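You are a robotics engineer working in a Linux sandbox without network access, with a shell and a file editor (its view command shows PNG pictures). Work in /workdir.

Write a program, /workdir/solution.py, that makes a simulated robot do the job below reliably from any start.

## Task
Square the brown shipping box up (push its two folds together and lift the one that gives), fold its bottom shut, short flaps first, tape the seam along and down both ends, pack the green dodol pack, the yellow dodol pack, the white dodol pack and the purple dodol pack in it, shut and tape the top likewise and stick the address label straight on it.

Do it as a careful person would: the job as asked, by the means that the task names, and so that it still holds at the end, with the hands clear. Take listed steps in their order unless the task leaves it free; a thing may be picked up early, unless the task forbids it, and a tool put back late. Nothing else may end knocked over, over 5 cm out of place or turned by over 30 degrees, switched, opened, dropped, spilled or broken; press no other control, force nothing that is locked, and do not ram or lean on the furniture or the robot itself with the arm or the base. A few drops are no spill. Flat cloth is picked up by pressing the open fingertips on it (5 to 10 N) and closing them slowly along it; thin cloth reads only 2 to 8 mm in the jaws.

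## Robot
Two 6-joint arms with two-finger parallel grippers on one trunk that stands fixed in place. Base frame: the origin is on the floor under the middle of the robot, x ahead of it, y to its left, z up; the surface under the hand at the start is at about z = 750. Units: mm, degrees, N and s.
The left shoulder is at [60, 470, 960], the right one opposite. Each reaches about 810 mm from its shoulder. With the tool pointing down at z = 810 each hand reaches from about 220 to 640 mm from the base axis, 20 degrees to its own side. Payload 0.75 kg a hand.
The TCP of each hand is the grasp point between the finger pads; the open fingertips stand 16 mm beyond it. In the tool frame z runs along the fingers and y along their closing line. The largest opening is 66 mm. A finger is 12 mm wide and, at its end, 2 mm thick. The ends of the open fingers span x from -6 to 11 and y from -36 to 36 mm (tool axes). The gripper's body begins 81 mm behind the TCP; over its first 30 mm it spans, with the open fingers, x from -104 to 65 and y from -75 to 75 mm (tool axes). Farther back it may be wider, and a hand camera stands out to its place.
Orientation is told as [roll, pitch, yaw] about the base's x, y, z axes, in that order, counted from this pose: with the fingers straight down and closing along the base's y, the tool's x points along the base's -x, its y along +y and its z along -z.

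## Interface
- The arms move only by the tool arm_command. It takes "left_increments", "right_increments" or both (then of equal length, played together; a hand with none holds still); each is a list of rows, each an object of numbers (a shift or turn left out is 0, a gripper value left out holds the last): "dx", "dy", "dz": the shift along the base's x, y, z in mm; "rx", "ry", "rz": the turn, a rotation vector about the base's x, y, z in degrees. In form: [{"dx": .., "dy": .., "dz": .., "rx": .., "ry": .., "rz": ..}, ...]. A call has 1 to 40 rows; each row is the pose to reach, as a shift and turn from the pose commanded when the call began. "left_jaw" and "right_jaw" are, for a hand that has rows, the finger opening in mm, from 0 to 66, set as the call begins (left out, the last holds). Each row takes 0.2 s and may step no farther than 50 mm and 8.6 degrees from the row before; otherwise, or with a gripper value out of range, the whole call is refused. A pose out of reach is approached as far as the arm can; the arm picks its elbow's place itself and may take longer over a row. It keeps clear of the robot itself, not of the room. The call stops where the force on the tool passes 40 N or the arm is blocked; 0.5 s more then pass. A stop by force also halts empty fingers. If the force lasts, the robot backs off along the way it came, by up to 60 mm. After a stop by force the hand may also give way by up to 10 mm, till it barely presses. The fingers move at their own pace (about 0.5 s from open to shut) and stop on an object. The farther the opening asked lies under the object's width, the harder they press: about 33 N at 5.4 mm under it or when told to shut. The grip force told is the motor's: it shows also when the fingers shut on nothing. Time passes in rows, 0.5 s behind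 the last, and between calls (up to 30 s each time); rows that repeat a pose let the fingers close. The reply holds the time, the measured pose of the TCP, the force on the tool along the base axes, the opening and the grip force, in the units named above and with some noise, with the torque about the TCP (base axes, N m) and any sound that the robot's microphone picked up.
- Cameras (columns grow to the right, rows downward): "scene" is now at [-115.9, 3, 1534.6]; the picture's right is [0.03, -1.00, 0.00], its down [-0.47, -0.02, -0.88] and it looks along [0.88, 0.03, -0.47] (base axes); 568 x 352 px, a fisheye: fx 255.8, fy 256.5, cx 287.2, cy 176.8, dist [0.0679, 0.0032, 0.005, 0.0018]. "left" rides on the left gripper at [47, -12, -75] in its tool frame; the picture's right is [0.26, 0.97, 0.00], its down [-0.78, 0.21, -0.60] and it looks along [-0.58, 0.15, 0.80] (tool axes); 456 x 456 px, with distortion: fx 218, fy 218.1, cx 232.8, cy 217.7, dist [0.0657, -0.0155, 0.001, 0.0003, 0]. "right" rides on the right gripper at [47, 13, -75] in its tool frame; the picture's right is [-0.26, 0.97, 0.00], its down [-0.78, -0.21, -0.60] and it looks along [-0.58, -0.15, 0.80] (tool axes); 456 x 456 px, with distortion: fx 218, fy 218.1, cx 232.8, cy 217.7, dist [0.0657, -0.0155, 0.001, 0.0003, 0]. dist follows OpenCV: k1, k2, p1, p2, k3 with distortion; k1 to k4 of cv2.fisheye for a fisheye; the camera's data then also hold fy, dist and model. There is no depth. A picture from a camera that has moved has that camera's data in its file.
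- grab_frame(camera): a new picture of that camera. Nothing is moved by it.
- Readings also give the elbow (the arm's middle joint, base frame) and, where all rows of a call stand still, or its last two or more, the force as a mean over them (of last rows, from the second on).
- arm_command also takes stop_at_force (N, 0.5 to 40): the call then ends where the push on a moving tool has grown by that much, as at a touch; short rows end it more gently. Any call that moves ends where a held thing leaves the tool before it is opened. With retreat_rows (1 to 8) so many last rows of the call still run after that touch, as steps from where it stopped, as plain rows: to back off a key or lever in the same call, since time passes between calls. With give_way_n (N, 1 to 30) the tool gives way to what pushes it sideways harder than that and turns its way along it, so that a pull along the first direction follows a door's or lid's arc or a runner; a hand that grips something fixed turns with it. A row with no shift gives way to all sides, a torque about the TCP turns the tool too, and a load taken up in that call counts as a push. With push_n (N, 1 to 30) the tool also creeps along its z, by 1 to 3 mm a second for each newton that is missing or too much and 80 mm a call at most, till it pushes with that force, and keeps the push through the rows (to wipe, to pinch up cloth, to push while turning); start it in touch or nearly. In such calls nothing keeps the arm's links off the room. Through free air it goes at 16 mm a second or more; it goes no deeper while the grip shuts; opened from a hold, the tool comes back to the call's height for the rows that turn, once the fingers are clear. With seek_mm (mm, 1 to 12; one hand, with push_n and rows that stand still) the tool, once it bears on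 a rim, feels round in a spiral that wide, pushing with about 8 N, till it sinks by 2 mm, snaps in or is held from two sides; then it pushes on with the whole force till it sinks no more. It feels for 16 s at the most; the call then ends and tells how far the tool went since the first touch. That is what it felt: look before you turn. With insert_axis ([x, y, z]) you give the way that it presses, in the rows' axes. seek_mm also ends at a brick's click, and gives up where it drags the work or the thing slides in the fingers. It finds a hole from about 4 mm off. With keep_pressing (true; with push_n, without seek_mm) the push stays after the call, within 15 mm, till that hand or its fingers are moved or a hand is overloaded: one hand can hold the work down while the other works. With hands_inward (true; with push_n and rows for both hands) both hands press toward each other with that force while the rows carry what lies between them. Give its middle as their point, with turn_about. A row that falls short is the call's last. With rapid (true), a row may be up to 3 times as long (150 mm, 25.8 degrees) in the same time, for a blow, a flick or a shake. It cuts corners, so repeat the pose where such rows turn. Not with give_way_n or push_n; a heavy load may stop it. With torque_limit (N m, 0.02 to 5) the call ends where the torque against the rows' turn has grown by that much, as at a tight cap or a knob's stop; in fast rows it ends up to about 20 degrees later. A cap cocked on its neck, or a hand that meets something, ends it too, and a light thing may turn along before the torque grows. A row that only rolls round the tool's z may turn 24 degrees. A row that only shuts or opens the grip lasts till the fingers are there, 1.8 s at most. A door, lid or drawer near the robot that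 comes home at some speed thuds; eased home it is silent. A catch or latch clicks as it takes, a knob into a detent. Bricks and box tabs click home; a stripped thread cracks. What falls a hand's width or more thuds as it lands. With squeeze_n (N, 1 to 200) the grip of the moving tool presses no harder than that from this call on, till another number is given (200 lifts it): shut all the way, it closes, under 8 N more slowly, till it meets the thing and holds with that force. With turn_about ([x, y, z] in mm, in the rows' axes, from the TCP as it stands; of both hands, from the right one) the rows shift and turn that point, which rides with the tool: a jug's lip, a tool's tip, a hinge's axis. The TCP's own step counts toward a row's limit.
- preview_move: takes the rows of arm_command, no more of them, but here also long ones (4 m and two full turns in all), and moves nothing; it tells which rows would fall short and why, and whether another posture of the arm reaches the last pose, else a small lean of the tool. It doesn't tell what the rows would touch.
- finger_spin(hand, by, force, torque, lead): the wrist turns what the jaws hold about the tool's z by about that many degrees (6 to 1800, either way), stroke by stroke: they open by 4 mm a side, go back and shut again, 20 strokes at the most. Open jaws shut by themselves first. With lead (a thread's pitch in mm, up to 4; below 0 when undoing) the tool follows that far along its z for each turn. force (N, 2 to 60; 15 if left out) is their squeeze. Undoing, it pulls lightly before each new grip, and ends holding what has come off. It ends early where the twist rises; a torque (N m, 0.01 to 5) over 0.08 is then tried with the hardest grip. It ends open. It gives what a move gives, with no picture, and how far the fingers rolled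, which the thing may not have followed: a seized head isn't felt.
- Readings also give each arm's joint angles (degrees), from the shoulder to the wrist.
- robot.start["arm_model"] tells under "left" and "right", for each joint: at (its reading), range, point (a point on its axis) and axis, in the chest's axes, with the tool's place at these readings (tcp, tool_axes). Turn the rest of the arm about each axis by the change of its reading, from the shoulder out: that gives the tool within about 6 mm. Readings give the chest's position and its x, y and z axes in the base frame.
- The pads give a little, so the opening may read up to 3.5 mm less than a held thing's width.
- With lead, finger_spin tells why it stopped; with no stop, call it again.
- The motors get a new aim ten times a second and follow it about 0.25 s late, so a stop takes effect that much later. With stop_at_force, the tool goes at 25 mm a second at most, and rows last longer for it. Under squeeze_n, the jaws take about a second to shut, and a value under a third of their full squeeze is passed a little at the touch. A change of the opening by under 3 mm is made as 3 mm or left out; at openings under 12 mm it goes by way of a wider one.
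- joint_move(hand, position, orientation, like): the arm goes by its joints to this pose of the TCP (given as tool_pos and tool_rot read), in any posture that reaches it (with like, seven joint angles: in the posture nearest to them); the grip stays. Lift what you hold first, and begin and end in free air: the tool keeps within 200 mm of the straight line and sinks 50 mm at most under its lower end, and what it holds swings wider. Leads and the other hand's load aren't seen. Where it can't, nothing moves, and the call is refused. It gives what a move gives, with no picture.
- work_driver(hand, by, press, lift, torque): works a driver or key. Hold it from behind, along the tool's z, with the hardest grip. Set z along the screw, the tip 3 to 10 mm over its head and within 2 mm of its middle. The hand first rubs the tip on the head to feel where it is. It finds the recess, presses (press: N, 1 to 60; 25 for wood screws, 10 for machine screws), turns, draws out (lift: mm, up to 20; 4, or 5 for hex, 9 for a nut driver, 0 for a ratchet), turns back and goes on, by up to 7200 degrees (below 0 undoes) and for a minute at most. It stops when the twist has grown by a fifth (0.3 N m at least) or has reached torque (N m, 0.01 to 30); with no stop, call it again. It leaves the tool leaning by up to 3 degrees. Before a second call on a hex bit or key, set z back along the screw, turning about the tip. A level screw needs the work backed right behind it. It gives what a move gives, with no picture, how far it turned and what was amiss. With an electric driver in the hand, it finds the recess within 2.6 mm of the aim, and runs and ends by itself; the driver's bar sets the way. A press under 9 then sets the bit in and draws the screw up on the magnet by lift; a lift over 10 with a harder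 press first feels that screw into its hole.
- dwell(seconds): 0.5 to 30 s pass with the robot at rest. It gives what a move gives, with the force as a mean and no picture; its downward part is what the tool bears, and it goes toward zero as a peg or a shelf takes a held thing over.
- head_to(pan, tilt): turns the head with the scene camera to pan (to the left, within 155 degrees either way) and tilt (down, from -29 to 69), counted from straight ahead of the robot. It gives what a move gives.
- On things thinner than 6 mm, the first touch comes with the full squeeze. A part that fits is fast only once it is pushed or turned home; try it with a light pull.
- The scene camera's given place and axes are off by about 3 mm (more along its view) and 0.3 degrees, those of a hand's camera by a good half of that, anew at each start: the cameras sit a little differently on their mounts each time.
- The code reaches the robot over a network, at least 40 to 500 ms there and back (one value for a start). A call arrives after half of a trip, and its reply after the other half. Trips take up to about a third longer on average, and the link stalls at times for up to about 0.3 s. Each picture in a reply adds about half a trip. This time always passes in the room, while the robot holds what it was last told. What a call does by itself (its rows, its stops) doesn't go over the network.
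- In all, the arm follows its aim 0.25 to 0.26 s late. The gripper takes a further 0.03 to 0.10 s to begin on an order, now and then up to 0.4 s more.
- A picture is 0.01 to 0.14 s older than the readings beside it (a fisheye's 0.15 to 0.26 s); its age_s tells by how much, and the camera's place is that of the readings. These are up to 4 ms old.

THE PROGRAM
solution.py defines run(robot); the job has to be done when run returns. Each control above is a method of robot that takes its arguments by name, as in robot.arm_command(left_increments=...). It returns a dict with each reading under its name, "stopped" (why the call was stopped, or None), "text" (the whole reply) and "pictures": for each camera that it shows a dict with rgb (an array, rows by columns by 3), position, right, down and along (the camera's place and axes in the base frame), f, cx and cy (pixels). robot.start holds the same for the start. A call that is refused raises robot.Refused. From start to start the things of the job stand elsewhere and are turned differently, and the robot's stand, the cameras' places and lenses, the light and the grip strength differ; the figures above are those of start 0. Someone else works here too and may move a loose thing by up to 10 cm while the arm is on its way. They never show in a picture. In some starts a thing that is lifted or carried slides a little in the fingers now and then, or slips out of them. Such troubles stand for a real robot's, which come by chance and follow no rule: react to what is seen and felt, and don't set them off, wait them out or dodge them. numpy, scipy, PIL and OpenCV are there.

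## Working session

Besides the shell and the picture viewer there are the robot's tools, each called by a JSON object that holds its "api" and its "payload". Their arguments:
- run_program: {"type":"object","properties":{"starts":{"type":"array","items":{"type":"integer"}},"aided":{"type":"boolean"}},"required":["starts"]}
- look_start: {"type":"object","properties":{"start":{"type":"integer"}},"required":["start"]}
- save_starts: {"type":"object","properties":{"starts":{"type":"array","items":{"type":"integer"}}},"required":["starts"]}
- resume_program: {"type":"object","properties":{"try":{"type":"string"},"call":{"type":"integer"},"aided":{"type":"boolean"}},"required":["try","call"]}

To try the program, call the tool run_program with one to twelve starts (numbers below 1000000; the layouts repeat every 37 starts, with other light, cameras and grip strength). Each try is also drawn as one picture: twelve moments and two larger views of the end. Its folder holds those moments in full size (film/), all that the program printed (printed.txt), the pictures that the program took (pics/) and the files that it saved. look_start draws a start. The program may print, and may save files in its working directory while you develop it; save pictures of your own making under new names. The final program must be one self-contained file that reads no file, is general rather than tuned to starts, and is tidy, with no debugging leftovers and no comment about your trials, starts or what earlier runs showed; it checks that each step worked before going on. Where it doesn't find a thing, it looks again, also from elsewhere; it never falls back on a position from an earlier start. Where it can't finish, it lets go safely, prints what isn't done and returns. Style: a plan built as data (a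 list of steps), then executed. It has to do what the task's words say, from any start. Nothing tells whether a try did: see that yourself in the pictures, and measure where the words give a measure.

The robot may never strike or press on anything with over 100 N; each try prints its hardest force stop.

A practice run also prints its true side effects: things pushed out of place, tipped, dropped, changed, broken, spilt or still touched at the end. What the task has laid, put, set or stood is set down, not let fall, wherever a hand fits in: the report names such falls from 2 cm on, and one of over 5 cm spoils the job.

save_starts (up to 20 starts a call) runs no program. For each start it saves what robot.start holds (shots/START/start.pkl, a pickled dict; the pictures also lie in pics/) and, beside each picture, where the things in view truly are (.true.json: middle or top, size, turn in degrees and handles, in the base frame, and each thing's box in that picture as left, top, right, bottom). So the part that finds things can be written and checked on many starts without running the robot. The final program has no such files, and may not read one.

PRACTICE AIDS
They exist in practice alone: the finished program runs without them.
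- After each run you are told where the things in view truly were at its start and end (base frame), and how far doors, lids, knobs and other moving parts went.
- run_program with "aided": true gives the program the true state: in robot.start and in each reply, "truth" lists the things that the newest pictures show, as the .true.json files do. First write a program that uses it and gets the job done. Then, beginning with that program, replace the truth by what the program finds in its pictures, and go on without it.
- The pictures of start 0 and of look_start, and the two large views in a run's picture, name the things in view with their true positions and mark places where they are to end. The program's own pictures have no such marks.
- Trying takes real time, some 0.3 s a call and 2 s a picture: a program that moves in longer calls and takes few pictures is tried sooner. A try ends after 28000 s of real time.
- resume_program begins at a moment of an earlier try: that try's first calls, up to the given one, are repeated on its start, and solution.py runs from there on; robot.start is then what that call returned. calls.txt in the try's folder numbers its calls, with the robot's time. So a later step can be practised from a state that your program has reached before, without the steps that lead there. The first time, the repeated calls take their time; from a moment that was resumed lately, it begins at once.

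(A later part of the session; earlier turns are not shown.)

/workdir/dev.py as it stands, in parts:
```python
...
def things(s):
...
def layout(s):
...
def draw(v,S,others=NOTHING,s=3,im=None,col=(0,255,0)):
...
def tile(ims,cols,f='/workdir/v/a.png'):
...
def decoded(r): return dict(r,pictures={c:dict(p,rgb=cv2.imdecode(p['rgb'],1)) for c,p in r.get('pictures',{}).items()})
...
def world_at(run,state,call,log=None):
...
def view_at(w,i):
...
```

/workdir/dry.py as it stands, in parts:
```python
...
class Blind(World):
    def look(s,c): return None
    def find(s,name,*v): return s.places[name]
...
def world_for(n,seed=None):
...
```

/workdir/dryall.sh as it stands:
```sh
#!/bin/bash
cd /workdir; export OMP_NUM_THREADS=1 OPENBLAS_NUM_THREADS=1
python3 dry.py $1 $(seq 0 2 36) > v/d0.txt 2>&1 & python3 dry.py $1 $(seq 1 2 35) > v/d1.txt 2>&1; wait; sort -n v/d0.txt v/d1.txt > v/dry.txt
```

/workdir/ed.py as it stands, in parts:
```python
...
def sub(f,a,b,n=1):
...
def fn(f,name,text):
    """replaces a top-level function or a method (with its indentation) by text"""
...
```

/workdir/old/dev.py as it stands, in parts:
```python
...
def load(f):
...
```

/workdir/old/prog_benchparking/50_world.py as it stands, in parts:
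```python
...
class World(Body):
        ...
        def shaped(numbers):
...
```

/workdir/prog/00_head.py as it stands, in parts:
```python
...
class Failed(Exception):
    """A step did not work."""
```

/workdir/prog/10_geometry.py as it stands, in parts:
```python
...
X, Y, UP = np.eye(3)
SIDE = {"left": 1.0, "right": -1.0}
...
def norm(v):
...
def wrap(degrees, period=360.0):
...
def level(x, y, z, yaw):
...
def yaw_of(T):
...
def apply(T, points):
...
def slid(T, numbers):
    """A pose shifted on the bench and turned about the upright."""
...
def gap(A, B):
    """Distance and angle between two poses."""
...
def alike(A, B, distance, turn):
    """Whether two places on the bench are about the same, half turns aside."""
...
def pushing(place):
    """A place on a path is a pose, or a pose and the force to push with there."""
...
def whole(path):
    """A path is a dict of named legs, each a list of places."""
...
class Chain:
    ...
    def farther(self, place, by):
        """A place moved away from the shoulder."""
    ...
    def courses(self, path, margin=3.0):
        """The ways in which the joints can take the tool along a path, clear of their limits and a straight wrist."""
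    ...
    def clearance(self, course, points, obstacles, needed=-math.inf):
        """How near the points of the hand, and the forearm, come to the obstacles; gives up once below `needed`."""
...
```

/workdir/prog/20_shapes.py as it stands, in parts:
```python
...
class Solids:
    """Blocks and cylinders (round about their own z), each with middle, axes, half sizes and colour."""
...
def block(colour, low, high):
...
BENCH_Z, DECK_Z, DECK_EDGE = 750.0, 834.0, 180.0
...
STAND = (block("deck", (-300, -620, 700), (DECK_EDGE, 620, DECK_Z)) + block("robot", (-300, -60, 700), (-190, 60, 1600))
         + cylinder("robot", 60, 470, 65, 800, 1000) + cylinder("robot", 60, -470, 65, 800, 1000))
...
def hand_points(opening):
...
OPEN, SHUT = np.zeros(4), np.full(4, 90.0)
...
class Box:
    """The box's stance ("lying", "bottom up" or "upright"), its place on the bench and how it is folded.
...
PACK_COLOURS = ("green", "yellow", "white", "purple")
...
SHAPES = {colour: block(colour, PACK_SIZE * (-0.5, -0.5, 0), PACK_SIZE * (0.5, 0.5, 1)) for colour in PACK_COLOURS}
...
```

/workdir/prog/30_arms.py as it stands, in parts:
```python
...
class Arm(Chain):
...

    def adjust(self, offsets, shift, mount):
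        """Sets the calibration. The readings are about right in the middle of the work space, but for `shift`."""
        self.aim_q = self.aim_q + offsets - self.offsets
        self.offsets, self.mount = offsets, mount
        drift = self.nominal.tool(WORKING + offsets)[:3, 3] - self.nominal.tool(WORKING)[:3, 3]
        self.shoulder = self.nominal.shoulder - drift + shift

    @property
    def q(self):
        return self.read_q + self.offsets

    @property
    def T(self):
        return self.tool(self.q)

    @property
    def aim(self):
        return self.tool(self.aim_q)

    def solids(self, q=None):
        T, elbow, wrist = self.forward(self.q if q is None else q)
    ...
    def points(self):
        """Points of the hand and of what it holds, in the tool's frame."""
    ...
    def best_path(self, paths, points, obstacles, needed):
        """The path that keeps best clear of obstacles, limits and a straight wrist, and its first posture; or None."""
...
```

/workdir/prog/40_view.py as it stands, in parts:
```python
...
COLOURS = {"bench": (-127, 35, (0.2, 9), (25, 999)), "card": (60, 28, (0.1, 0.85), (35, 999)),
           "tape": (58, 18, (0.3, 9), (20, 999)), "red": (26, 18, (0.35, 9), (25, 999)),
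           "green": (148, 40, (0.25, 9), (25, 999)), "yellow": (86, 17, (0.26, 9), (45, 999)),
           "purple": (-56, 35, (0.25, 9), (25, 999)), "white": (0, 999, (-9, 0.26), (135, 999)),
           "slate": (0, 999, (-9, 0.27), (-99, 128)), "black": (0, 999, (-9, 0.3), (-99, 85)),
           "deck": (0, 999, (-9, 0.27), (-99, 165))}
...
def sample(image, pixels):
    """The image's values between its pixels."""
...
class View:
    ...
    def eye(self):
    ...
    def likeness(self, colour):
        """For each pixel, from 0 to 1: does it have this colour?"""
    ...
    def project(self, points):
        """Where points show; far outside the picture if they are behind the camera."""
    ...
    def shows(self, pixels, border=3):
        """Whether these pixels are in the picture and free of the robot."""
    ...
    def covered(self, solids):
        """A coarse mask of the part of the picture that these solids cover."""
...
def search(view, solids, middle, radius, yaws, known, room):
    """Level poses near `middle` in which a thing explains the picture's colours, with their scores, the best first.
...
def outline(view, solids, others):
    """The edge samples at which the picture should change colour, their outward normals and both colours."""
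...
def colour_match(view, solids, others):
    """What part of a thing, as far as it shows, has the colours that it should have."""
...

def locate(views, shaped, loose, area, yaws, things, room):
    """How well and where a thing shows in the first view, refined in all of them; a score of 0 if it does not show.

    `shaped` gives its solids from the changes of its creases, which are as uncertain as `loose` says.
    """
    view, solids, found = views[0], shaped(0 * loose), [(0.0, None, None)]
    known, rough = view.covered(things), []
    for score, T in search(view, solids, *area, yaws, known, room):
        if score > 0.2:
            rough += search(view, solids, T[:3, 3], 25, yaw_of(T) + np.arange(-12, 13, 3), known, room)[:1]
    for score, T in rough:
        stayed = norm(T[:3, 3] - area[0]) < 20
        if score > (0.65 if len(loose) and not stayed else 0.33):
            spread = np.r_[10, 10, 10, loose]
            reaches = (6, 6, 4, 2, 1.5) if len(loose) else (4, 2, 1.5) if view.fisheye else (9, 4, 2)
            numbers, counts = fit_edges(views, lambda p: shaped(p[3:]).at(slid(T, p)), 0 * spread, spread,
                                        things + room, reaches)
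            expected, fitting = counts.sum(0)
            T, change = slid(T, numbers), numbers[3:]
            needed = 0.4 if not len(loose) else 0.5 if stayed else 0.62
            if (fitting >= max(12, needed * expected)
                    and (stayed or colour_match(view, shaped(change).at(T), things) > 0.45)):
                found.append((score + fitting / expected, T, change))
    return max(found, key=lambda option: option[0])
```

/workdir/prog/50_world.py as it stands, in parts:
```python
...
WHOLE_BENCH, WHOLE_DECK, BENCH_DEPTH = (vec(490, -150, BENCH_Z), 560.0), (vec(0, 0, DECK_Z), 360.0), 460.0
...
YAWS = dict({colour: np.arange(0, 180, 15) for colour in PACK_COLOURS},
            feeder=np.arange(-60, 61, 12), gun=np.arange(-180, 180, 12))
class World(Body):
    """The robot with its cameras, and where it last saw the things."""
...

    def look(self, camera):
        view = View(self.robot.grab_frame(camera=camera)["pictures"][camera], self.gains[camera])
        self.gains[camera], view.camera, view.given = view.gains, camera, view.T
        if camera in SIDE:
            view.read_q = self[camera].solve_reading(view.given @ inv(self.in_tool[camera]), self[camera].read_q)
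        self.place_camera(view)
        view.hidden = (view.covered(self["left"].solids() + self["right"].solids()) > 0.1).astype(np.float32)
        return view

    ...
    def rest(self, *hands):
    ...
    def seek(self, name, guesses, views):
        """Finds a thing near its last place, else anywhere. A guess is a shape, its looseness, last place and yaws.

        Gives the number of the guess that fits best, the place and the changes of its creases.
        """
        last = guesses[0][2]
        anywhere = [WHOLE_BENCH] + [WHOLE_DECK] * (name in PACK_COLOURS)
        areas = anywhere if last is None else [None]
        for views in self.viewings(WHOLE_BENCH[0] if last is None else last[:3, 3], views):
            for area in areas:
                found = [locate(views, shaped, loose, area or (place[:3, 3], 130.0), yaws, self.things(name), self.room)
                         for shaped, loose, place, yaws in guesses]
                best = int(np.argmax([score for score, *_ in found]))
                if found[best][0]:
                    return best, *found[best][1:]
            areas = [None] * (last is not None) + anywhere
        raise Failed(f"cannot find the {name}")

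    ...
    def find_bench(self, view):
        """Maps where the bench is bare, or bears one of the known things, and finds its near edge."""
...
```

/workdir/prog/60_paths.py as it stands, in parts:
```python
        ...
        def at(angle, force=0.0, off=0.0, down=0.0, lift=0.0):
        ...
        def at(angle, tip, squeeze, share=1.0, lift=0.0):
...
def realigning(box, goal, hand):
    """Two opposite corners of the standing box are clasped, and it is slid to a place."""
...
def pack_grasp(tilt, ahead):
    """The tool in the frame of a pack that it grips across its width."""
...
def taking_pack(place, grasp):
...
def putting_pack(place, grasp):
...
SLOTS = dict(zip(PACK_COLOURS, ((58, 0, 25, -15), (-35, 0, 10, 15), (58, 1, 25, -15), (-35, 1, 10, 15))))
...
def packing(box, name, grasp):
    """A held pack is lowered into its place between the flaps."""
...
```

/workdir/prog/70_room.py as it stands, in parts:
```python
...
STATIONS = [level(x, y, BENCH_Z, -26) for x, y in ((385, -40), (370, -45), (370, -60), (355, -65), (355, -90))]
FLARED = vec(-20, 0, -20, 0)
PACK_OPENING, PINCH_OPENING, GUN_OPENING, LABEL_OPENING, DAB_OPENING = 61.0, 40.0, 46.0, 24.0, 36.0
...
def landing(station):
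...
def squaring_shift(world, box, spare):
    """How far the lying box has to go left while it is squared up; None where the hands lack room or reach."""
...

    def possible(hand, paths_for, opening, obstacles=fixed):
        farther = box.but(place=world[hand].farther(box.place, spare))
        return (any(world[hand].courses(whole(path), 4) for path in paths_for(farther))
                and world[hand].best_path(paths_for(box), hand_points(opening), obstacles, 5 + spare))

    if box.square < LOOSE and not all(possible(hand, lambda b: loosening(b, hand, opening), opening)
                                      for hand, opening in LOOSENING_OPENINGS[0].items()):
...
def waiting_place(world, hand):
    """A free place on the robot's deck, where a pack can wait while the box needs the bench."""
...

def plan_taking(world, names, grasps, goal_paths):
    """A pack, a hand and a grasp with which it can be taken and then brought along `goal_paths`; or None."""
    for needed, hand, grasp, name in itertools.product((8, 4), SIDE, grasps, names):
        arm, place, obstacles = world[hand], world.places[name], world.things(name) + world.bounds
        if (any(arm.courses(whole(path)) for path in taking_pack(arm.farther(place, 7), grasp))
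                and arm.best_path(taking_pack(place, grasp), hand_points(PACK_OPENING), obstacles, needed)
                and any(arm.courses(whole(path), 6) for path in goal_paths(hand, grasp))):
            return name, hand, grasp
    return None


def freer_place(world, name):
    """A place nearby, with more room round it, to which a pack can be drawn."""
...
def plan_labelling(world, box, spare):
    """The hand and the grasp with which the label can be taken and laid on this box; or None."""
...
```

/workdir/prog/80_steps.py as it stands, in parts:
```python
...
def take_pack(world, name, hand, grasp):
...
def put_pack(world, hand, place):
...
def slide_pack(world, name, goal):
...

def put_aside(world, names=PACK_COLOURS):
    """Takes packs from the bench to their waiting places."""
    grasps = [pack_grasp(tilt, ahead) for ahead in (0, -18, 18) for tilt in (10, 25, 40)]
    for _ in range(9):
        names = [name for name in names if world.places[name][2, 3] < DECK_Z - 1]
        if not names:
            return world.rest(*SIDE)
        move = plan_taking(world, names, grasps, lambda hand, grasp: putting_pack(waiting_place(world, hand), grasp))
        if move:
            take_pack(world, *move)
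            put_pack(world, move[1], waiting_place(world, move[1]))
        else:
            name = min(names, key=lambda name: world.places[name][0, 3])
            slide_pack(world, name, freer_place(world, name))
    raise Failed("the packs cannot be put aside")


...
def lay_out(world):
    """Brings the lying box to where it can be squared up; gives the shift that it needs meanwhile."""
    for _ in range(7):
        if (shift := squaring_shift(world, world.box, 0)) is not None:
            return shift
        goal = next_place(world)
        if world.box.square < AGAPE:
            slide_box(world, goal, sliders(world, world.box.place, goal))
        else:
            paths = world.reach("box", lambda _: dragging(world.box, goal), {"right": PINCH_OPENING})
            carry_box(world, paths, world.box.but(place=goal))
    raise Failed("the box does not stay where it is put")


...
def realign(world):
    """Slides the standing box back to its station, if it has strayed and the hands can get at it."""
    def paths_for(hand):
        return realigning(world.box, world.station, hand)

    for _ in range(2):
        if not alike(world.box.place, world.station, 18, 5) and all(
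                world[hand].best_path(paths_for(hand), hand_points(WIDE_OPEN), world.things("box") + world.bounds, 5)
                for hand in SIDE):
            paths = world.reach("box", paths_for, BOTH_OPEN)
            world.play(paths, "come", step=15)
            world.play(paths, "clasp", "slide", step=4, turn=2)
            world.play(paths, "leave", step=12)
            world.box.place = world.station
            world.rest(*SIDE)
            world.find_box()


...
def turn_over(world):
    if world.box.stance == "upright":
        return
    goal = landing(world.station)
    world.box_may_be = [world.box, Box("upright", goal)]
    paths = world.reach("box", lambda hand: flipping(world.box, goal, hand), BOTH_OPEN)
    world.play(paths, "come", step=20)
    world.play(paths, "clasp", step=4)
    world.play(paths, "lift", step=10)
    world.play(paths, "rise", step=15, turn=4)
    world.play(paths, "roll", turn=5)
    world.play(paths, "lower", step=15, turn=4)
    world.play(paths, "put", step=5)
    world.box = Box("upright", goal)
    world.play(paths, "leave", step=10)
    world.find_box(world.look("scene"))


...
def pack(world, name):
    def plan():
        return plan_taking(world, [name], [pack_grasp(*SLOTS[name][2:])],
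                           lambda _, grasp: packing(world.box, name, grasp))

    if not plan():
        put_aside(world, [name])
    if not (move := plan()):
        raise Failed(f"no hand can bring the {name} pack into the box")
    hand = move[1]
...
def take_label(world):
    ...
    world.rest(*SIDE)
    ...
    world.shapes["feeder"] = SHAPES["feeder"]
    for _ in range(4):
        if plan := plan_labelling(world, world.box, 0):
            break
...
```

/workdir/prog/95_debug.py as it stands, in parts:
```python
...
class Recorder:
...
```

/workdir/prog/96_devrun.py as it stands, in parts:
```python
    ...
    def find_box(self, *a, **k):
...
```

View /workdir/v/a.png

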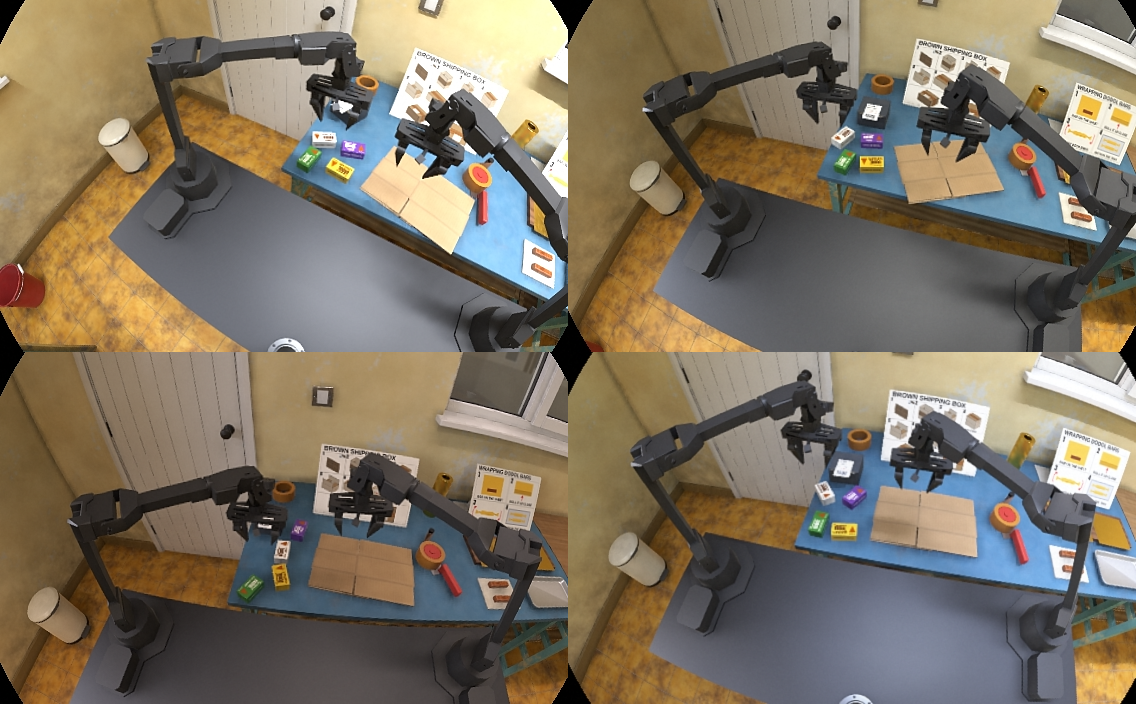

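```bash
cd /workdir; cat > vt.py <<'E'
# vt.py [names] : margins of the survey's finds
import warnings; warnings.simplefilter("ignore")
import dev
from dev import *
TABLES={int(k):v for k,v in json.load(open('/workdir/tables.json')).items()}
class Log(Replay):
    def __init__(s,log): s.log=log; s.i=1; s.start=decoded(log[0][2])
def cases(which):
    if 's' in which:
        for s,log in pickle.load(open('/workdir/v/surveys.pkl','rb')).items():
            R=Log(log); w=World(Recorder(R)); w.R=R; yield 's%d'%s,s,w,view_at(w,len(log)-1)
    if 'p' in which:
        for s in sorted(int(x) for x in os.listdir('/workdir/shots')):
            r=pickle.load(open('/workdir/shots/%d/start.pkl'%s,'rb'))
            class F:
                start=r; Refused=Exception
                def grab_frame(_,camera): return r
            w=World(F()); yield 'p%d'%s,s,w,w.look('scene')
def prepared(which):
    for tag,s,w,v in cases(which):
        L=layout(s); t=TABLES[s%37]
        if 'gun' not in L: L['gun']=level(t[2],t[3],750,t[4])
        if tag[0]=='s': w.find_bench(v)
        else:
            w.near_edge=t[0]; w.bench=block("bench",(t[0],-1500,700),(1200,t[1],750)); w.walls=STAND+block("wall",(t[0]+BENCH_DEPTH,-1500,700),(1200,900,1100))
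        w.box=Box('lying',L.pop('flat'),2.0)
        yield tag,w,v,L
def candidates(w,v,name):
    got=[]; 
    class L(list): pass
    m=dev.__dict__.get('max',max)
    def spy(*a,**k):
        if len(a)==1 and isinstance(a[0],list) and a[0] and isinstance(a[0][0],tuple) and a[0][0][1] is None: got.extend(a[0][1:])
        return m(*a,**k)
    dev.max=spy
    try: dev.locate([v],lambda _:SHAPES[name],np.zeros(0),WHOLE_BENCH,YAWS[name],w.things(name),w.room)
    finally: del dev.max
    return got
if __name__=='__main__':
    which,names=sys.argv[1],sys.argv[2].split(','); part=sys.argv[3:] 
    stats={n:[] for n in names}
    for k,(tag,w,v,L) in enumerate(prepared(which)):
        if part and k%2!=int(part[0]): continue
        for name in ("feeder","gun","green","purple","yellow","white"):
            if name not in L: continue
            if name in names:
                vis=v.shows(v.project(SHAPES[name].at(L[name]).points(20))).mean()
                c=candidates(w,v,name)
                good=[x for x in c if gap(x[1],L[name])[0]<(22 if name in PACK_COLOURS else 45) and abs(wrap(yaw_of(x[1])-yaw_of(L[name]),180))<(8 if name in PACK_COLOURS else 30)]
                bad=[x for x in c if not any(x is g for g in good)]
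                g=max([x[0] for x in good],default=0); b=max(bad,key=lambda x:x[0],default=(0,np.eye(4)))
                if vis>0.9: stats[name].append((g,b[0]))
                if (vis>0.9 and g-b[0]<0.3) or b[0]>g: print(tag,name,'vis %.1f true %.2f false %.2f at'%(vis,g,b[0]),b[1][:2,3].round(),round(yaw_of(b[1])),'| true',L[name][:2,3].round(),round(yaw_of(L[name])),flush=True)
            w.places[name]=L[name]
    for n,x in stats.items():
        x=np.array(x); print(n,len(x),'true min/10%%/med %.2f %.2f %.2f'%tuple(np.percentile(x[:,0],(0,10,50))),'false share %.2f max %.2f'%((x[:,1]>0).mean(),x[:,1].max()))
E
export OMP_NUM_THREADS=1; time (python3 vt.py sp green,purple,yellow,white 0 > v/a0.txt 2>&1 & python3 vt.py sp green,purple,yellow,white 1 > v/a1.txt 2>&1; wait); cat v/a0.txt v/a1.txt | cut -c1-130 | head -120
```

```text
s44 white vis 1.0 true 0.00 false 1.47 at [ 717. -301.] 167 | true [538. 252.] 139
p1008 purple vis 1.0 true 1.38 false 1.20 at [476.  31.] 8 | true [498.  35.] 7
p1050 white vis 0.4 true 1.47 false 1.90 at [730. -64.] 93 | true [498. 151.] -127
p1054 white vis 1.0 true 1.31 false 1.76 at [520. 146.] 4 | true [498. 142.] 3
p1070 white vis 0.9 true 1.74 false 1.57 at [ 367. -719.] 180 | true [499. 176.] 2
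green 81 true min/10%/med 1.53 1.70 1.87 false share 0.12 max 1.06
purple 79 true min/10%/med 1.38 1.62 1.82 false share 0.14 max 1.22
yellow 81 true min/10%/med 1.73 1.85 2.02 false share 0.28 max 1.42
white 74 true min/10%/med 0.00 1.78 1.95 false share 0.61 max 1.76
s14 white vis 1.0 true 1.93 false 1.72 at [731. -58.] 94 | true [498. 151.] -127
p14 white vis 0.8 true 1.67 false 1.72 at [730. -57.] 93 | true [498. 151.] -127
p1013 white vis 1.0 true 1.94 false 1.72 at [730. -57.] 95 | true [498. 151.] -127
green 80 true min/10%/med 1.59 1.72 1.88 false share 0.14 max 1.08
purple 80 true min/10%/med 1.53 1.69 1.82 false share 0.20 max 1.11
yellow 81 true min/10%/med 1.68 1.84 2.01 false share 0.26 max 1.30
white 72 true min/10%/med 1.57 1.77 1.94 false share 0.51 max 1.72
real	1m57.835s
user	3m48.122s
sys	0m3.674s
```

```bash
cd /workdir; cat > t13.py <<'E'
from vt import *
ims=[]
for tag,w,v,L in prepared('sp'):
    if tag in ('s44','s14','p1054','p1008','s7','p1070'):
        n='purple' if tag=='p1008' else 'white'
        w.places={k:T for k,T in L.items() if k!=n}; S=SHAPES[n]; th=w.things(n); known=v.covered(th)
        print(tag,round(yaw_of(L[n]))%180,[round(search(v,S,L[n][:3,3],25,[y],known,w.room)[0][0]*100) for y in range(0,180,15)])
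        c=v.project(L[n][:3,3]+18*UP).astype(int); s=6
        im=draw(v,S.at(L[n]),th+w.room,s=s)[(c[1]-28)*s:(c[1]+28)*s,(c[0]-30)*s:(c[0]+30)*s]; ims.append(im)
tile(ims,3)
E
python3 t13.py
```

```text
s7 139 [76, 63, 55, 57, 58, 67, 76, 81, 91, 109, 103, 89]
s14 53 [47, 50, 73, 93, 96, 81, 70, 64, 54, 51, 48, 43]
s44 139 [75, 63, 55, 56, 58, 63, 72, 77, 87, 106, 101, 87]
p1008 7 [79, 76, 55, 42, 36, 33, 32, 33, 33, 40, 46, 60]
p1054 3 [94, 72, 57, 48, 46, 45, 49, 55, 54, 60, 65, 77]
p1070 2 [79, 60, 58, 53, 49, 50, 54, 53, 48, 47, 51, 64]
```

View /workdir/v/a.png

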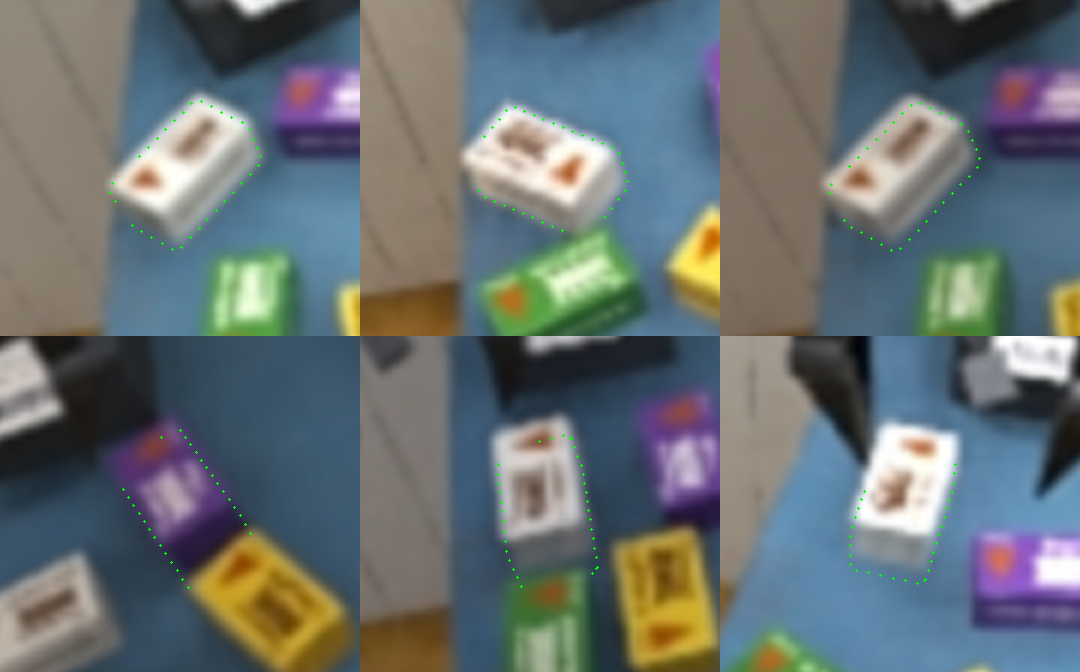

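```bash
cd /workdir; cat > e.py <<'E'
from ed import *
sub('40','''def locate(views,''','''def spill(view, solids, others):
    """Along what part of a thing's outline its own colour goes on outside it."""
    _, _, pixels, normals, own, _ = outline(view, solids, others)
    return sum(sample(view.likeness(c), pixels + 4 * normals)[own == c].sum()
               for c in set(own) & set(COLOURS)) / max(len(own), 8)


def locate(views,''')
sub('40','''        if score > 0.2:
            rough += search(view, solids, T[:3, 3], 25, yaw_of(T) + np.arange(-12, 13, 3), known, room)[:1]
''','''        if score > 0.2:
            # Far from the middle of the area, the thing is seen from another side than was assumed.
            if norm(T[:3, 3] - area[0]) > 130:
                T = search(view, solids, T[:3, 3], 25, yaws, known, room)[0][1]
            rough += search(view, solids, T[:3, 3], 25, yaw_of(T) + np.arange(-12, 13, 3), known, room)[:1]
''')
sub('40','''            if (fitting >= max(12, needed * expected)
                    and (stayed or colour_match(view, shaped(change).at(T), things) > 0.45)):
                found.append((score + fitting / expected, T, change))
''','''            placed = shaped(change).at(T)
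            if (fitting >= max(12, needed * expected)
                    and (stayed or colour_match(view, placed, things) > 0.45)):
                found.append((score + fitting / expected, T, change, spill(view, placed, things + room)))
''')
E
cp -r prog old/prog104; python3 e.py; sed -i 's/if vis>0.9: stats\[name\].append((g,b\[0\]))/if vis>0.9: stats[name].append((g,b[0])); SP[name][0].extend([max(good,key=lambda x:x[0])[3]] if good else []); SP[name][1].extend((round(x[0],1),round(x[3],2)) for x in bad if gap(x[1],L[name])[0]>40 and x[0]>1.2)/; s/^    stats=/    SP={n:([],[]) for n in names}; stats=/' vt.py; cat >> vt.py <<'E'
    for n,(a,b) in SP.items(): print(n,'true spill',np.round(100*np.sort(a)[-6:]),'med %.2f'%np.median(a),'false',[(float(x),float(y)) for x,y in sorted(b,key=lambda x:x[1])[:14]])
E
export OMP_NUM_THREADS=1; time (python3 vt.py sp green,purple,yellow,white 0 > v/a0.txt 2>&1 & python3 vt.py sp green,purple,yellow,white 1 > v/a1.txt 2>&1; wait); cat v/a0.txt v/a1.txt | cut -c1-260 | head -120
```

```text
p1050 white vis 0.4 true 1.47 false 1.91 at [730. -64.] 94 | true [498. 151.] -127
p1054 white vis 1.0 true 1.70 false 1.76 at [520. 146.] 4 | true [498. 142.] 3
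p1070 white vis 0.9 true 1.74 false 1.49 at [ 367. -719.] 0 | true [499. 176.] 2
green 81 true min/10%/med 1.54 1.72 1.87 false share 0.04 max 1.11
purple 79 true min/10%/med 1.38 1.61 1.82 false share 0.05 max 1.42
yellow 81 true min/10%/med 1.73 1.86 2.02 false share 0.05 max 1.14
white 74 true min/10%/med 1.70 1.81 1.97 false share 0.49 max 1.76
green true spill [0. 0. 0. 0. 0. 1.] med 0.00 false []
purple true spill [0. 0. 0. 0. 0. 0.] med 0.00 false []
yellow true spill [0. 0. 0. 0. 0. 0.] med 0.00 false []
white true spill [17. 17. 17. 18. 21. 24.] med 0.00 false [(1.4, 0.10999999940395355), (1.5, 0.10999999940395355), (1.5, 0.12999999523162842), (1.5, 0.15000000596046448), (1.3, 0.18000000715255737), (1.6, 0.1899999976158142), (1.5, 0.20000000298023224), (1.5, 
s14 white vis 1.0 true 1.93 false 1.72 at [731. -58.] 94 | true [498. 151.] -127
p14 white vis 0.8 true 1.67 false 1.71 at [730. -57.] 93 | true [498. 151.] -127
p1013 white vis 1.0 true 1.94 false 1.73 at [730. -57.] 95 | true [498. 151.] -127
green 80 true min/10%/med 1.59 1.71 1.89 false share 0.01 max 1.05
purple 80 true min/10%/med 1.53 1.70 1.82 false share 0.03 max 1.03
yellow 81 true min/10%/med 1.68 1.84 2.01 false share 0.02 max 0.95
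white 72 true min/10%/med 1.61 1.78 1.93 false share 0.35 max 1.73
green true spill [0. 0. 0. 1. 1. 1.] med 0.00 false []
purple true spill [0. 0. 0. 0. 0. 0.] med 0.00 false []
yellow true spill [0. 0. 0. 0. 0. 0.] med 0.00 false []
white true spill [13. 13. 15. 15. 16. 31.] med 0.00 false [(1.5, 0.11999999731779099), (1.5, 0.12999999523162842), (1.4, 0.14000000059604645), (1.7, 0.15000000596046448), (1.5, 0.15000000596046448), (1.7, 0.1599999964237213), (1.4, 0.1599999964237213), (1.7, 0
real	2m43.273s
user	5m17.572s
sys	0m3.707s
```

```bash
cd /workdir; cat > e.py <<'E'
from ed import *
fn('40','spill','''
def spill(view, solids, others):
    """Along what part of a thing's outline the bench or the deck should show, but does not."""
    _, _, pixels, normals, _, beyond = outline(view, solids, others)
    missing = 1 - np.maximum(*(sample(view.likeness(c), pixels + 4 * normals) for c in ("bench", "deck")))
    expected = np.isin(beyond, ("bench", "deck", "wall"))
    return float(missing[expected].sum() / max(expected.sum(), 8))
''')
E
python3 e.py; sed -i "s/\[(float(x),float(y)) for x,y in sorted(b,key=lambda x:x\[1\])\[:14\]\]/' '.join('%.1f:%.2f'%x for x in sorted(b,key=lambda x:x[1])[:14])/" vt.py
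export OMP_NUM_THREADS=1; time (python3 vt.py sp yellow,white 0 > v/a0.txt 2>&1 & python3 vt.py sp yellow,white 1 > v/a1.txt 2>&1; wait); cat v/a0.txt v/a1.txt | cut -c1-260 | grep spill
```

```text
yellow true spill [ 2.  3.  3.  8.  8. 10.] med 0.00 false 
white true spill [16. 17. 18. 19. 19. 19.] med 0.02 false 1.6:0.00 1.4:0.04 1.4:0.07 1.5:0.08 1.5:0.08 1.5:0.11 1.3:0.17 1.5:0.18 1.6:0.19 1.4:0.19 1.6:0.21 1.6:0.22 1.6:0.22 1.6:0.23
yellow true spill [ 4.  5.  5.  8. 12. 21.] med 0.00 false 
white true spill [10. 11. 13. 14. 14. 18.] med 0.02 false 1.6:0.00 1.6:0.00 1.5:0.09 1.4:0.10 1.4:0.11 1.5:0.11 1.5:0.11 1.4:0.13 1.3:0.14 1.5:0.15 1.4:0.15 1.3:0.21 1.4:0.22 1.5:0.25
real	1m37.121s
user	3m5.881s
sys	0m2.915s
```

```bash
cd /workdir; cat > e.py <<'E'
from ed import *
fn('40','spill','''
def spill(view, solids, others):
    """Along what part of a thing's outline the bench should show, but does not."""
    _, _, pixels, normals, _, beyond = outline(view, solids, others)
    outside = (pixels + 4 * normals)[np.isin(beyond, ("bench", "wall"))]
    return float((1 - sample(view.likeness("bench"), outside)).sum() / max(len(outside), 8))
''')
E
python3 e.py; sed -i "s/(round(x\[0\],1),round(x\[3\],2))/(round(x[0],1),round(x[3],2),*x[1][:2,3])/; s/'%.1f:%.2f'%x/'%.1f:%.2f@%.0f,%.0f'%x/" vt.py
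export OMP_NUM_THREADS=1; time (python3 vt.py sp white 0 > v/a0.txt 2>&1 & python3 vt.py sp white 1 > v/a1.txt 2>&1; wait); cat v/a0.txt v/a1.txt | cut -c1-400 | grep spill
```

```text
white true spill [19. 19. 20. 27. 29. 38.] med 0.07 false 1.6:0.00@451,283 1.4:0.07@457,282 1.4:0.07@408,-715 1.5:0.08@369,-720 1.5:0.08@367,-719 1.5:0.11@362,-722 1.5:0.18@407,-713 1.4:0.19@418,-672 1.6:0.22@444,280 1.6:0.26@728,55 1.6:0.26@730,60 1.4:0.27@414,-659 1.6:0.27@729,55 1.3:0.27@406,-664
white true spill [16. 16. 18. 21. 25. 41.] med 0.06 false 1.6:0.07@535,274 1.6:0.08@530,274 1.5:0.09@357,-713 1.4:0.10@412,-728 1.4:0.11@365,-706 1.5:0.11@413,-728 1.5:0.13@363,-727 1.4:0.15@417,-670 1.5:0.15@367,-713 1.4:0.15@366,-713 1.3:0.17@415,-670 1.4:0.24@406,-663 1.7:0.30@731,-58 1.7:0.30@698,-12
real	0m59.177s
user	1m54.270s
sys	0m2.410s
```

```bash
cd /workdir; cat > e.py <<'E'
from ed import *
fn('40','spill','''
def spill(view, solids, others):
    """Along what part of a thing's outline the picture shows, outside it, what is known to be there."""
    _, _, pixels, normals, _, beyond = outline(view, solids, others)
    return sum(sample(view.likeness(c), pixels + 3 * normals)[beyond == c].sum()
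               for c in set(beyond) & set(COLOURS)) / max(len(beyond), 8)
''')
E
python3 e.py; cat > t13.py <<'E'
from vt import *
out=[]
for k,(tag,w,v,L) in enumerate(prepared('sp')):
    if k%2!=int(sys.argv[1]): continue
    n='white'; w.places={k:T for k,T in L.items() if k!=n}
    if n not in L: continue
    vis=v.shows(v.project(SHAPES[n].at(L[n]).points(20))).mean()
    for x in candidates(w,v,n):
        T=x[1]; g=gap(T,L[n])[0]
        top=block("",(-38,-20,36),(38,20,36.1)).points(4); P=apply(T,top); px=v.project(P)
        red=sample(v.likeness('red'),px); card=sample(v.likeness('card'),px); wh=sample(v.likeness('white'),px)
        tri=[(np.abs(top[:,0]-s*26)<9)&(np.abs(top[:,1])<9) for s in (1,-1)]
        out.append((tag,vis,g,x[0],float(x[3]),red.mean(),wh.mean(),max(red[t].mean() for t in tri),*T[:2,3]))
pickle.dump(out,open('v/c%s.pkl'%sys.argv[1],'wb'))
E
export OMP_NUM_THREADS=1; python3 t13.py 0 & python3 t13.py 1; wait; cat > t14.py <<'E'
import pickle,numpy as np
o=pickle.load(open('v/c0.pkl','rb'))+pickle.load(open('v/c1.pkl','rb'))
f=lambda x:'%s vis%.1f sc%.2f sur%.2f red%.2f wh%.2f tri%.2f @%.0f,%.0f'%(x[0],x[1],*x[3:])
T=[x for x in o if x[2]<30 and x[1]>0.9]; F=[x for x in o if x[2]>=30]
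print(len(T),len(F))
for x in sorted(T,key=lambda x:x[3]+x[4])[:8]: print('T',f(x))
for x in sorted(T,key=lambda x:x[7])[:5]: print('t',f(x))
for x in sorted(F,key=lambda x:-x[3]-x[4])[:10]: print('F',f(x))
for x in sorted(F,key=lambda x:-x[7])[:5]: print('f',f(x))
E
python3 t14.py
```

```text
223 105
T p1006 vis1.0 sc1.03 sur0.48 red0.01 wh0.72 tri0.00 @545,280
T s11 vis1.0 sc1.12 sur0.38 red0.00 wh0.79 tri0.00 @501,139
T p7 vis1.0 sc0.99 sur0.65 red0.00 wh0.81 tri0.00 @548,254
T s2 vis1.0 sc1.34 sur0.42 red0.01 wh0.60 tri0.02 @465,144
T p1036 vis1.0 sc1.62 sur0.66 red0.01 wh0.88 tri0.04 @459,156
T s28 vis1.0 sc1.64 sur0.74 red0.00 wh0.88 tri0.00 @477,217
T s39 vis1.0 sc1.50 sur0.89 red0.03 wh0.80 tri0.20 @477,120
T p28 vis1.0 sc1.62 sur0.78 red0.00 wh0.91 tri0.03 @476,217
t s26 vis1.0 sc1.89 sur0.98 red0.00 wh0.78 tri0.00 @472,193
t p7 vis1.0 sc0.99 sur0.65 red0.00 wh0.81 tri0.00 @548,254
t p1000 vis1.0 sc1.92 sur1.00 red0.00 wh0.85 tri0.00 @465,235
t s12 vis1.0 sc1.89 sur0.92 red0.00 wh0.88 tri0.00 @475,111
t p26 vis1.0 sc1.87 sur0.86 red0.00 wh0.81 tri0.00 @473,194
F p1050 vis0.4 sc1.91 sur0.93 red0.00 wh0.81 tri0.00 @730,-64
F p1033 vis1.0 sc1.51 sur0.89 red0.07 wh0.70 tri0.11 @357,-713
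F p1013 vis1.0 sc1.73 sur0.64 red0.00 wh0.86 tri0.00 @730,-57
F p1070 vis0.9 sc1.49 sur0.86 red0.10 wh0.68 tri0.17 @367,-719
F p14 vis0.8 sc1.71 sur0.64 red0.00 wh0.83 tri0.00 @730,-57
F p1027 vis1.0 sc1.52 sur0.83 red0.08 wh0.71 tri0.11 @413,-728
F p1034 vis0.9 sc1.54 sur0.80 red0.06 wh0.75 tri0.09 @416,-670
F p1069 vis1.0 sc1.55 sur0.79 red0.11 wh0.67 tri0.16 @367,-713
F s14 vis1.0 sc1.72 sur0.61 red0.00 wh0.80 tri0.00 @731,-58
F p1066 vis1.0 sc1.46 sur0.85 red0.06 wh0.69 tri0.07 @369,-720
f p1 vis1.0 sc1.37 sur0.62 red0.17 wh0.51 tri0.49 @391,-659
f s29 vis1.0 sc1.11 sur0.45 red0.23 wh0.41 tri0.47 @434,-682
f p1 vis1.0 sc1.17 sur0.68 red0.20 wh0.45 tri0.46 @433,-667
f s38 vis1.0 sc1.21 sur0.43 red0.15 wh0.55 tri0.40 @396,-669
f s8 vis1.0 sc1.16 sur0.47 red0.20 wh0.41 tri0.40 @482,-683
```

```bash
cd /workdir; cat > t14.py <<'E'
import pickle,numpy as np
from dev import *
o=pickle.load(open('v/c0.pkl','rb'))+pickle.load(open('v/c1.pkl','rb'))
f=lambda x:'%s vis%.1f sc%.2f sur%.2f @%.0f,%.0f'%(x[0],x[1],*x[3:5],*x[8:])
F=[x for x in o if x[2]>=30 and x[9]>0]
for x in sorted(F,key=lambda x:-x[3]-x[4])[:10]: print('F',f(x))
D=[];N=[]
for s in range(37):
    L=layout(s)
    if all(c in L for c in PACK_COLOURS):
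        P=[L[c][:2,3] for c in ("green","purple","yellow","white")]; D.append([norm(P[k]-np.mean(P[:k],0)) for k in (1,2,3)])
print(len(D),np.max(D,0))
E
python3 t14.py
```

```text
F p7 vis1.0 sc1.60 sur0.55 @729,55
F p7 vis1.0 sc1.61 sur0.52 @729,56
F s7 vis1.0 sc1.56 sur0.57 @728,55
F s44 vis1.0 sc1.55 sur0.57 @730,60
F p1043 vis1.0 sc1.56 sur0.45 @721,58
F p1032 vis1.0 sc1.63 sur0.36 @492,280
F p1066 vis1.0 sc1.64 sur0.30 @451,283
F p1039 vis1.0 sc1.55 sur0.38 @535,274
F p1039 vis1.0 sc1.56 sur0.36 @530,274
F p1043 vis1.0 sc1.47 sur0.43 @721,58
37 [321.2 184.5 198.7]
```

```bash
cd /workdir; cat > e.py <<'E'
from ed import *
fn('40','spill','''
def surroundings_match(view, solids, others):
    """Along what part of a thing's outline the picture shows, just outside it, what is known to be there."""
    _, _, pixels, normals, _, beyond = outline(view, solids, others)
    return sum(sample(view.likeness(c), pixels + 3 * normals)[beyond == c].sum()
               for c in set(beyond) & set(COLOURS)) / max(len(beyond), 8)
''')
sub('40','''            if (fitting >= max(12, needed * expected)
                    and (stayed or colour_match(view, placed, things) > 0.45)):
                found.append((score + fitting / expected, T, change, spill(view, placed, things + room)))
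''','''            if fitting >= max(12, needed * expected) and (stayed or colour_match(view, placed, things) > 0.45):
                apart = 0.0 if len(loose) else surroundings_match(view, placed, things + room)
                found.append((score + fitting / expected + apart, T, change))
''')
sub('50','''        anywhere = [WHOLE_BENCH] + [WHOLE_DECK] * (name in PACK_COLOURS)
        areas = anywhere if last is None else [None]
''','''        anywhere = [WHOLE_BENCH] + [WHOLE_DECK] * (name in PACK_COLOURS)
        # Paper looks much like the white pack, so that is first sought among the other packs.
        if name == "white" and last is None:
            anywhere.insert(0, (np.mean([self.places[c][:3, 3] for c in PACK_COLOURS if c != name], 0), 240.0))
        areas = anywhere if last is None else [None]
''')
E
python3 e.py; cat > vt2.py <<'E'
# the whole survey's finds on all pictures
from vt import *
err={}
for k,(tag,w,v,L) in enumerate(prepared(sys.argv[2])):
    if k%2!=int(sys.argv[1]): continue
    w.viewings=lambda near,views:[views]; B=w.box; w.box=None; L['box']=B.place
    for n in ("box","feeder","gun","green","purple","yellow","white"):
        if n not in L: continue
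        S=B.solids() if n=='box' else SHAPES[n].at(L[n]); vis=v.shows(v.project(S.points(20))).mean()
        try:
            if n=='box': T=w.find_box(v,like=[Box("lying",None,square=2.0)]).place
            else: w.find(n,v); T=w.places[n]
            d,a=gap(T,L[n])[0],abs(wrap(yaw_of(T)-yaw_of(L[n]),360 if n in('gun','feeder') else 180))
        except Failed: d=a=-1; T=np.eye(4)
        bad=d<0 or ((d>25 or a>7) if n!='gun' else (d>80 or a>50))
        if bad and (vis>0.85 or d>0): print(tag,n,'vis %.1f d %.0f a %.0f'%(vis,d,a),T[:2,3].round(),flush=True)
        if bad:
            if n=='box': w.box=B
            else: w.places[n]=L[n]
E
export OMP_NUM_THREADS=1; time (python3 vt2.py 0 sp > v/a0.txt 2>&1 & python3 vt2.py 1 sp > v/a1.txt 2>&1; wait); cat v/a0.txt v/a1.txt | cut -c1-200
```

```text
s27 gun vis 1.0 d 89 a 13 [ 551. -530.]
s38 gun vis 1.0 d 121 a 16 [ 593. -385.]
p1 gun vis 1.0 d 119 a 15 [ 585. -373.]
p23 gun vis 1.0 d 131 a 6 [ 616. -666.]
p27 gun vis 1.0 d 86 a 13 [ 548. -528.]
p1000 gun vis 1.0 d 108 a 16 [ 577. -381.]
p1022 gun vis 1.0 d 139 a 4 [ 622. -675.]
p1050 white vis 0.4 d 316 a 41 [730. -64.]
p1052 gun vis 1.0 d 108 a 34 [ 589. -446.]
p1066 gun vis 1.0 d 82 a 11 [ 555. -533.]
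s23 gun vis 1.0 d 130 a 6 [ 615. -665.]
s1 gun vis 1.0 d 119 a 15 [ 588. -379.]
s8 gun vis 1.0 d 87 a 13 [ 613. -475.]
s16 gun vis 1.0 d 110 a 33 [ 594. -456.]
s45 gun vis 1.0 d 83 a 13 [ 606. -483.]
p8 gun vis 1.0 d 88 a 13 [ 613. -477.]
p16 gun vis 1.0 d 113 a 33 [ 597. -457.]
p30 gun vis 1.0 d 82 a 11 [ 547. -539.]
p1007 gun vis 1.0 d 84 a 13 [ 606. -485.]
p1015 gun vis 1.0 d 110 a 33 [ 593. -454.]
p1037 gun vis 1.0 d 113 a 16 [ 585. -386.]
p1059 gun vis 1.0 d 131 a 5 [ 615. -670.]
p1061 gun vis 1.0 d 84 a 17 [ 596. -532.]
real	9m29.459s
user	18m36.842s
sys	0m5.760s
```

```bash
cd /workdir; cat > e.py <<'E'
from ed import *
sub('70','''    def possible(hand, paths_for, opening, obstacles=fixed):''','''    def possible(hand, paths_for, opening):''')
sub('70','''hand_points(opening), obstacles, 5 + spare))

    if box.square''','''hand_points(opening), fixed + world.walls, 5 + spare))

    if box.square''')
sub('50','''    def look(self, camera):''','''    @property
    def caution(self):
        """Every other new try asks for room and reach to spare, so that it does not just repeat the last one."""
        return 0 if self.attempt % 2 else min(3 * self.attempt, 12)

    def look(self, camera):''')
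sub('80','''    for _ in range(7):
        if (shift := squaring_shift(world, world.box, 0)) is not None:''','''    for spare in [world.caution] + [0] * 6:
        if (shift := squaring_shift(world, world.box, spare)) is not None:''')
sub('80','''    for _ in range(4):
        if plan := plan_labelling(world, world.box, 0):''','''    for spare in (world.caution, 0, 0, 0):
        if plan := plan_labelling(world, world.box, spare):''')
sub('70','''        if (any(arm.courses(whole(path)) for path in taking_pack(arm.farther(place, 7), grasp))
                and arm.best_path(taking_pack(place, grasp), hand_points(PACK_OPENING), obstacles, needed)
''','''        if (any(arm.courses(whole(path)) for path in taking_pack(arm.farther(place, 7 + spare), grasp))
                and arm.best_path(taking_pack(place, grasp), hand_points(PACK_OPENING), obstacles, needed + spare / 2)
''')
sub('70','def plan_taking(world, names, grasps, goal_paths):','def plan_taking(world, names, grasps, goal_paths, spare):')
fn('80','put_aside','''
def put_aside(world, *names):
    """Takes the named packs, or all that lie on the bench, to free waiting places."""
    names = list(names) or [name for name in PACK_COLOURS if world.places[name][2, 3] < DECK_Z - 1]
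    grasps = [pack_grasp(tilt, ahead) for ahead in (0, -18, 18) for tilt in (10, 25, 40)]
    for spare in [world.caution] + [0] * 9:
        if not names:
            return world.rest(*SIDE)
        if move := plan_taking(world, names, grasps,
                               lambda hand, grasp: putting_pack(waiting_place(world, hand), grasp), spare):
            name, hand, grasp = move
            take_pack(world, name, hand, grasp)
            put_pack(world, hand, waiting_place(world, hand))
            names.remove(name)
        else:
            name = min(names, key=lambda name: world.places[name][0, 3])
            slide_pack(world, name, freer_place(world, name))
    raise Failed("the packs cannot be put aside")
''')
sub('80','''    def plan():
        return plan_taking(world, [name], [pack_grasp(*SLOTS[name][2:])],
                           lambda _, grasp: packing(world.box, name, grasp))

    if not plan():
        put_aside(world, [name])
    if not (move := plan()):
''','''    def plan(spare):
        return plan_taking(world, [name], [pack_grasp(*SLOTS[name][2:])],
                           lambda _, grasp: packing(world.box, name, grasp), spare)

    if world.caution or not plan(0):
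        realign(world)
    if not plan(world.caution):
        put_aside(world, name)
    if not (move := plan(0)):
''')
sub('80','''        if not alike(world.box.place, world.station, 18, 5) and all(''','''        if not alike(world.box.place, world.station, *((10, 3) if world.caution else (18, 5))) and all(''')
sub('80','''        return
    goal = landing(world.station)
''','''        return
    if world.attempt:
        realign(world)
    goal = landing(world.station)
''')
E
python3 e.py; cat > t13.py <<'E'
import dry
from dry import *
w0=world_at('104_start50',83,211)
w=world_for(50); w.box=w0.box; w.places=w0.places; w.station=w0.station; w.near_edge=w0.near_edge; w.walls=w0.walls; w.bare=w0.bare
P=lambda T:'%.0f,%.0f,%.0f'%(T[0,3],T[1,3],yaw_of(T))
g=dev.slide_box
def h(w,goal,p): print(list(p),P(w.box.place),P(goal)); g(w,goal,p)
dev.slide_box=h
print(dev.lay_out(w))
E
python3 t13.py; cp v/dry.txt v/dry_old.txt; ./dryall.sh -5; grep -c . v/dry.txt; grep FAIL v/dry.txt; diff <(sed 's/ sq \([^ ]*\).*/ \1/' v/dry_old.txt) <(sed 's/ sq \([^ ]*\).*/ \1/' v/dry.txt)
```

```text
['right'] 475,-241,-47 435,-220,-47
0
37
31c31
< 30 st 385,-40 l:g l:y l:w l:p R 450,-219,-65>465,-120,-65 412,-7,-65
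---
> 30 st 385,-40 l:g l:y l:w l:p R 450,-219,-65>450,-100,-65 408,-9,-65
```

```bash
cd /workdir; cat > e.py <<'E'
from ed import *
sub('80','''    if world.caution or not plan(0):
        realign''','''    if not plan(0):
        realign''')
E
python3 e.py; cat > t13.py <<'E'
import dry
from dry import *
w=world_for(0); st=STATIONS[0]
for fl in (OPEN,FLARED):
  b=Box('upright',slid(st,(10,-20,6)),flaps=fl); S=b.solids(); F=Solids(S.middles[8:],S.axes[8:],S.sizes[8:],['card']*4)
  for h in SIDE:
    P=realigning(b,st,h); p,q=w[h].best_path(P,hand_points(66),w.bounds,5)
    print(h,[i for i,x in enumerate(P) if x is p],[round(F.clearance(apply(pushing(T)[0],hand_points(66)))) for T in p['come']+p['clasp']])
E
python3 t13.py; python3 rips.py 104_start48 | head; cat rips.py; cat runs/104_start48/printed.txt
```

```text
left [7] [30, 1, -1, -2, -2]
right [0] [32, 41, 10, 0, 0]
left [7] [4, 1, -1, -2, -2]
right [0] [21, 26, 1, 0, 0]
04_48@217 .r .r rrrr r .rrrrr rr .r r .....................S .
04_48@312 .r .r rrrr r .rrrrr r .rr ...........r .........r ..r S .
04_48@404 .r .r rrrr r .rrrrr r r rr ...r .......r ..S ...
04_48@610 .r ..r rrrr r .rrrrr r r rr r r S ...
from dev import *
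for run in sorted(sum((glob.glob('runs/'+a+'*') for a in sys.argv[1:]),[])):
    run=run[5:]; log=records(run); s=''; on=False
    for i,(n,a,r) in enumerate(log):
        if n!='arm_command' or 'right_gripper_width' not in r: continue
        held=19<r['right_gripper_width']<26 and r['right_tool_pos'][2]>900 and r['right_tool_pos'][1]>-200
        if held:
            h=''.join({'rip':'r','snap':'S'}.get(x,'?') for x in re.findall(r"\w+"," ".join(re.findall(r"heard:(.*)",r["text"]))))
            if not on: s+='\n%s@%d '%(run[1:3]+'_'+run[9:],i)
            s+=(h+' ') if h else '.'
        on=held
    print(s.strip())
[d23]FAILED 6@265 the tape was not heard to stick down both ends check_tape rrrrrrrrrrrrrrrrS
    box b 403 -58 -23 sq 93 [82 90 90 90]
[d28]FAILED 6@363 the tape was not heard to stick down both ends check_tape rrrrrrrrrrrrrrrrrrS
    box b 406 -52 -26 sq 93 [90 90 90 90]
[d30][d53]6@449 rrrrrrrrrrrrrrrrrrS; [d35]13@646 rrrrrrrrrrrrrrrrrrS; 15@692 ; 
```

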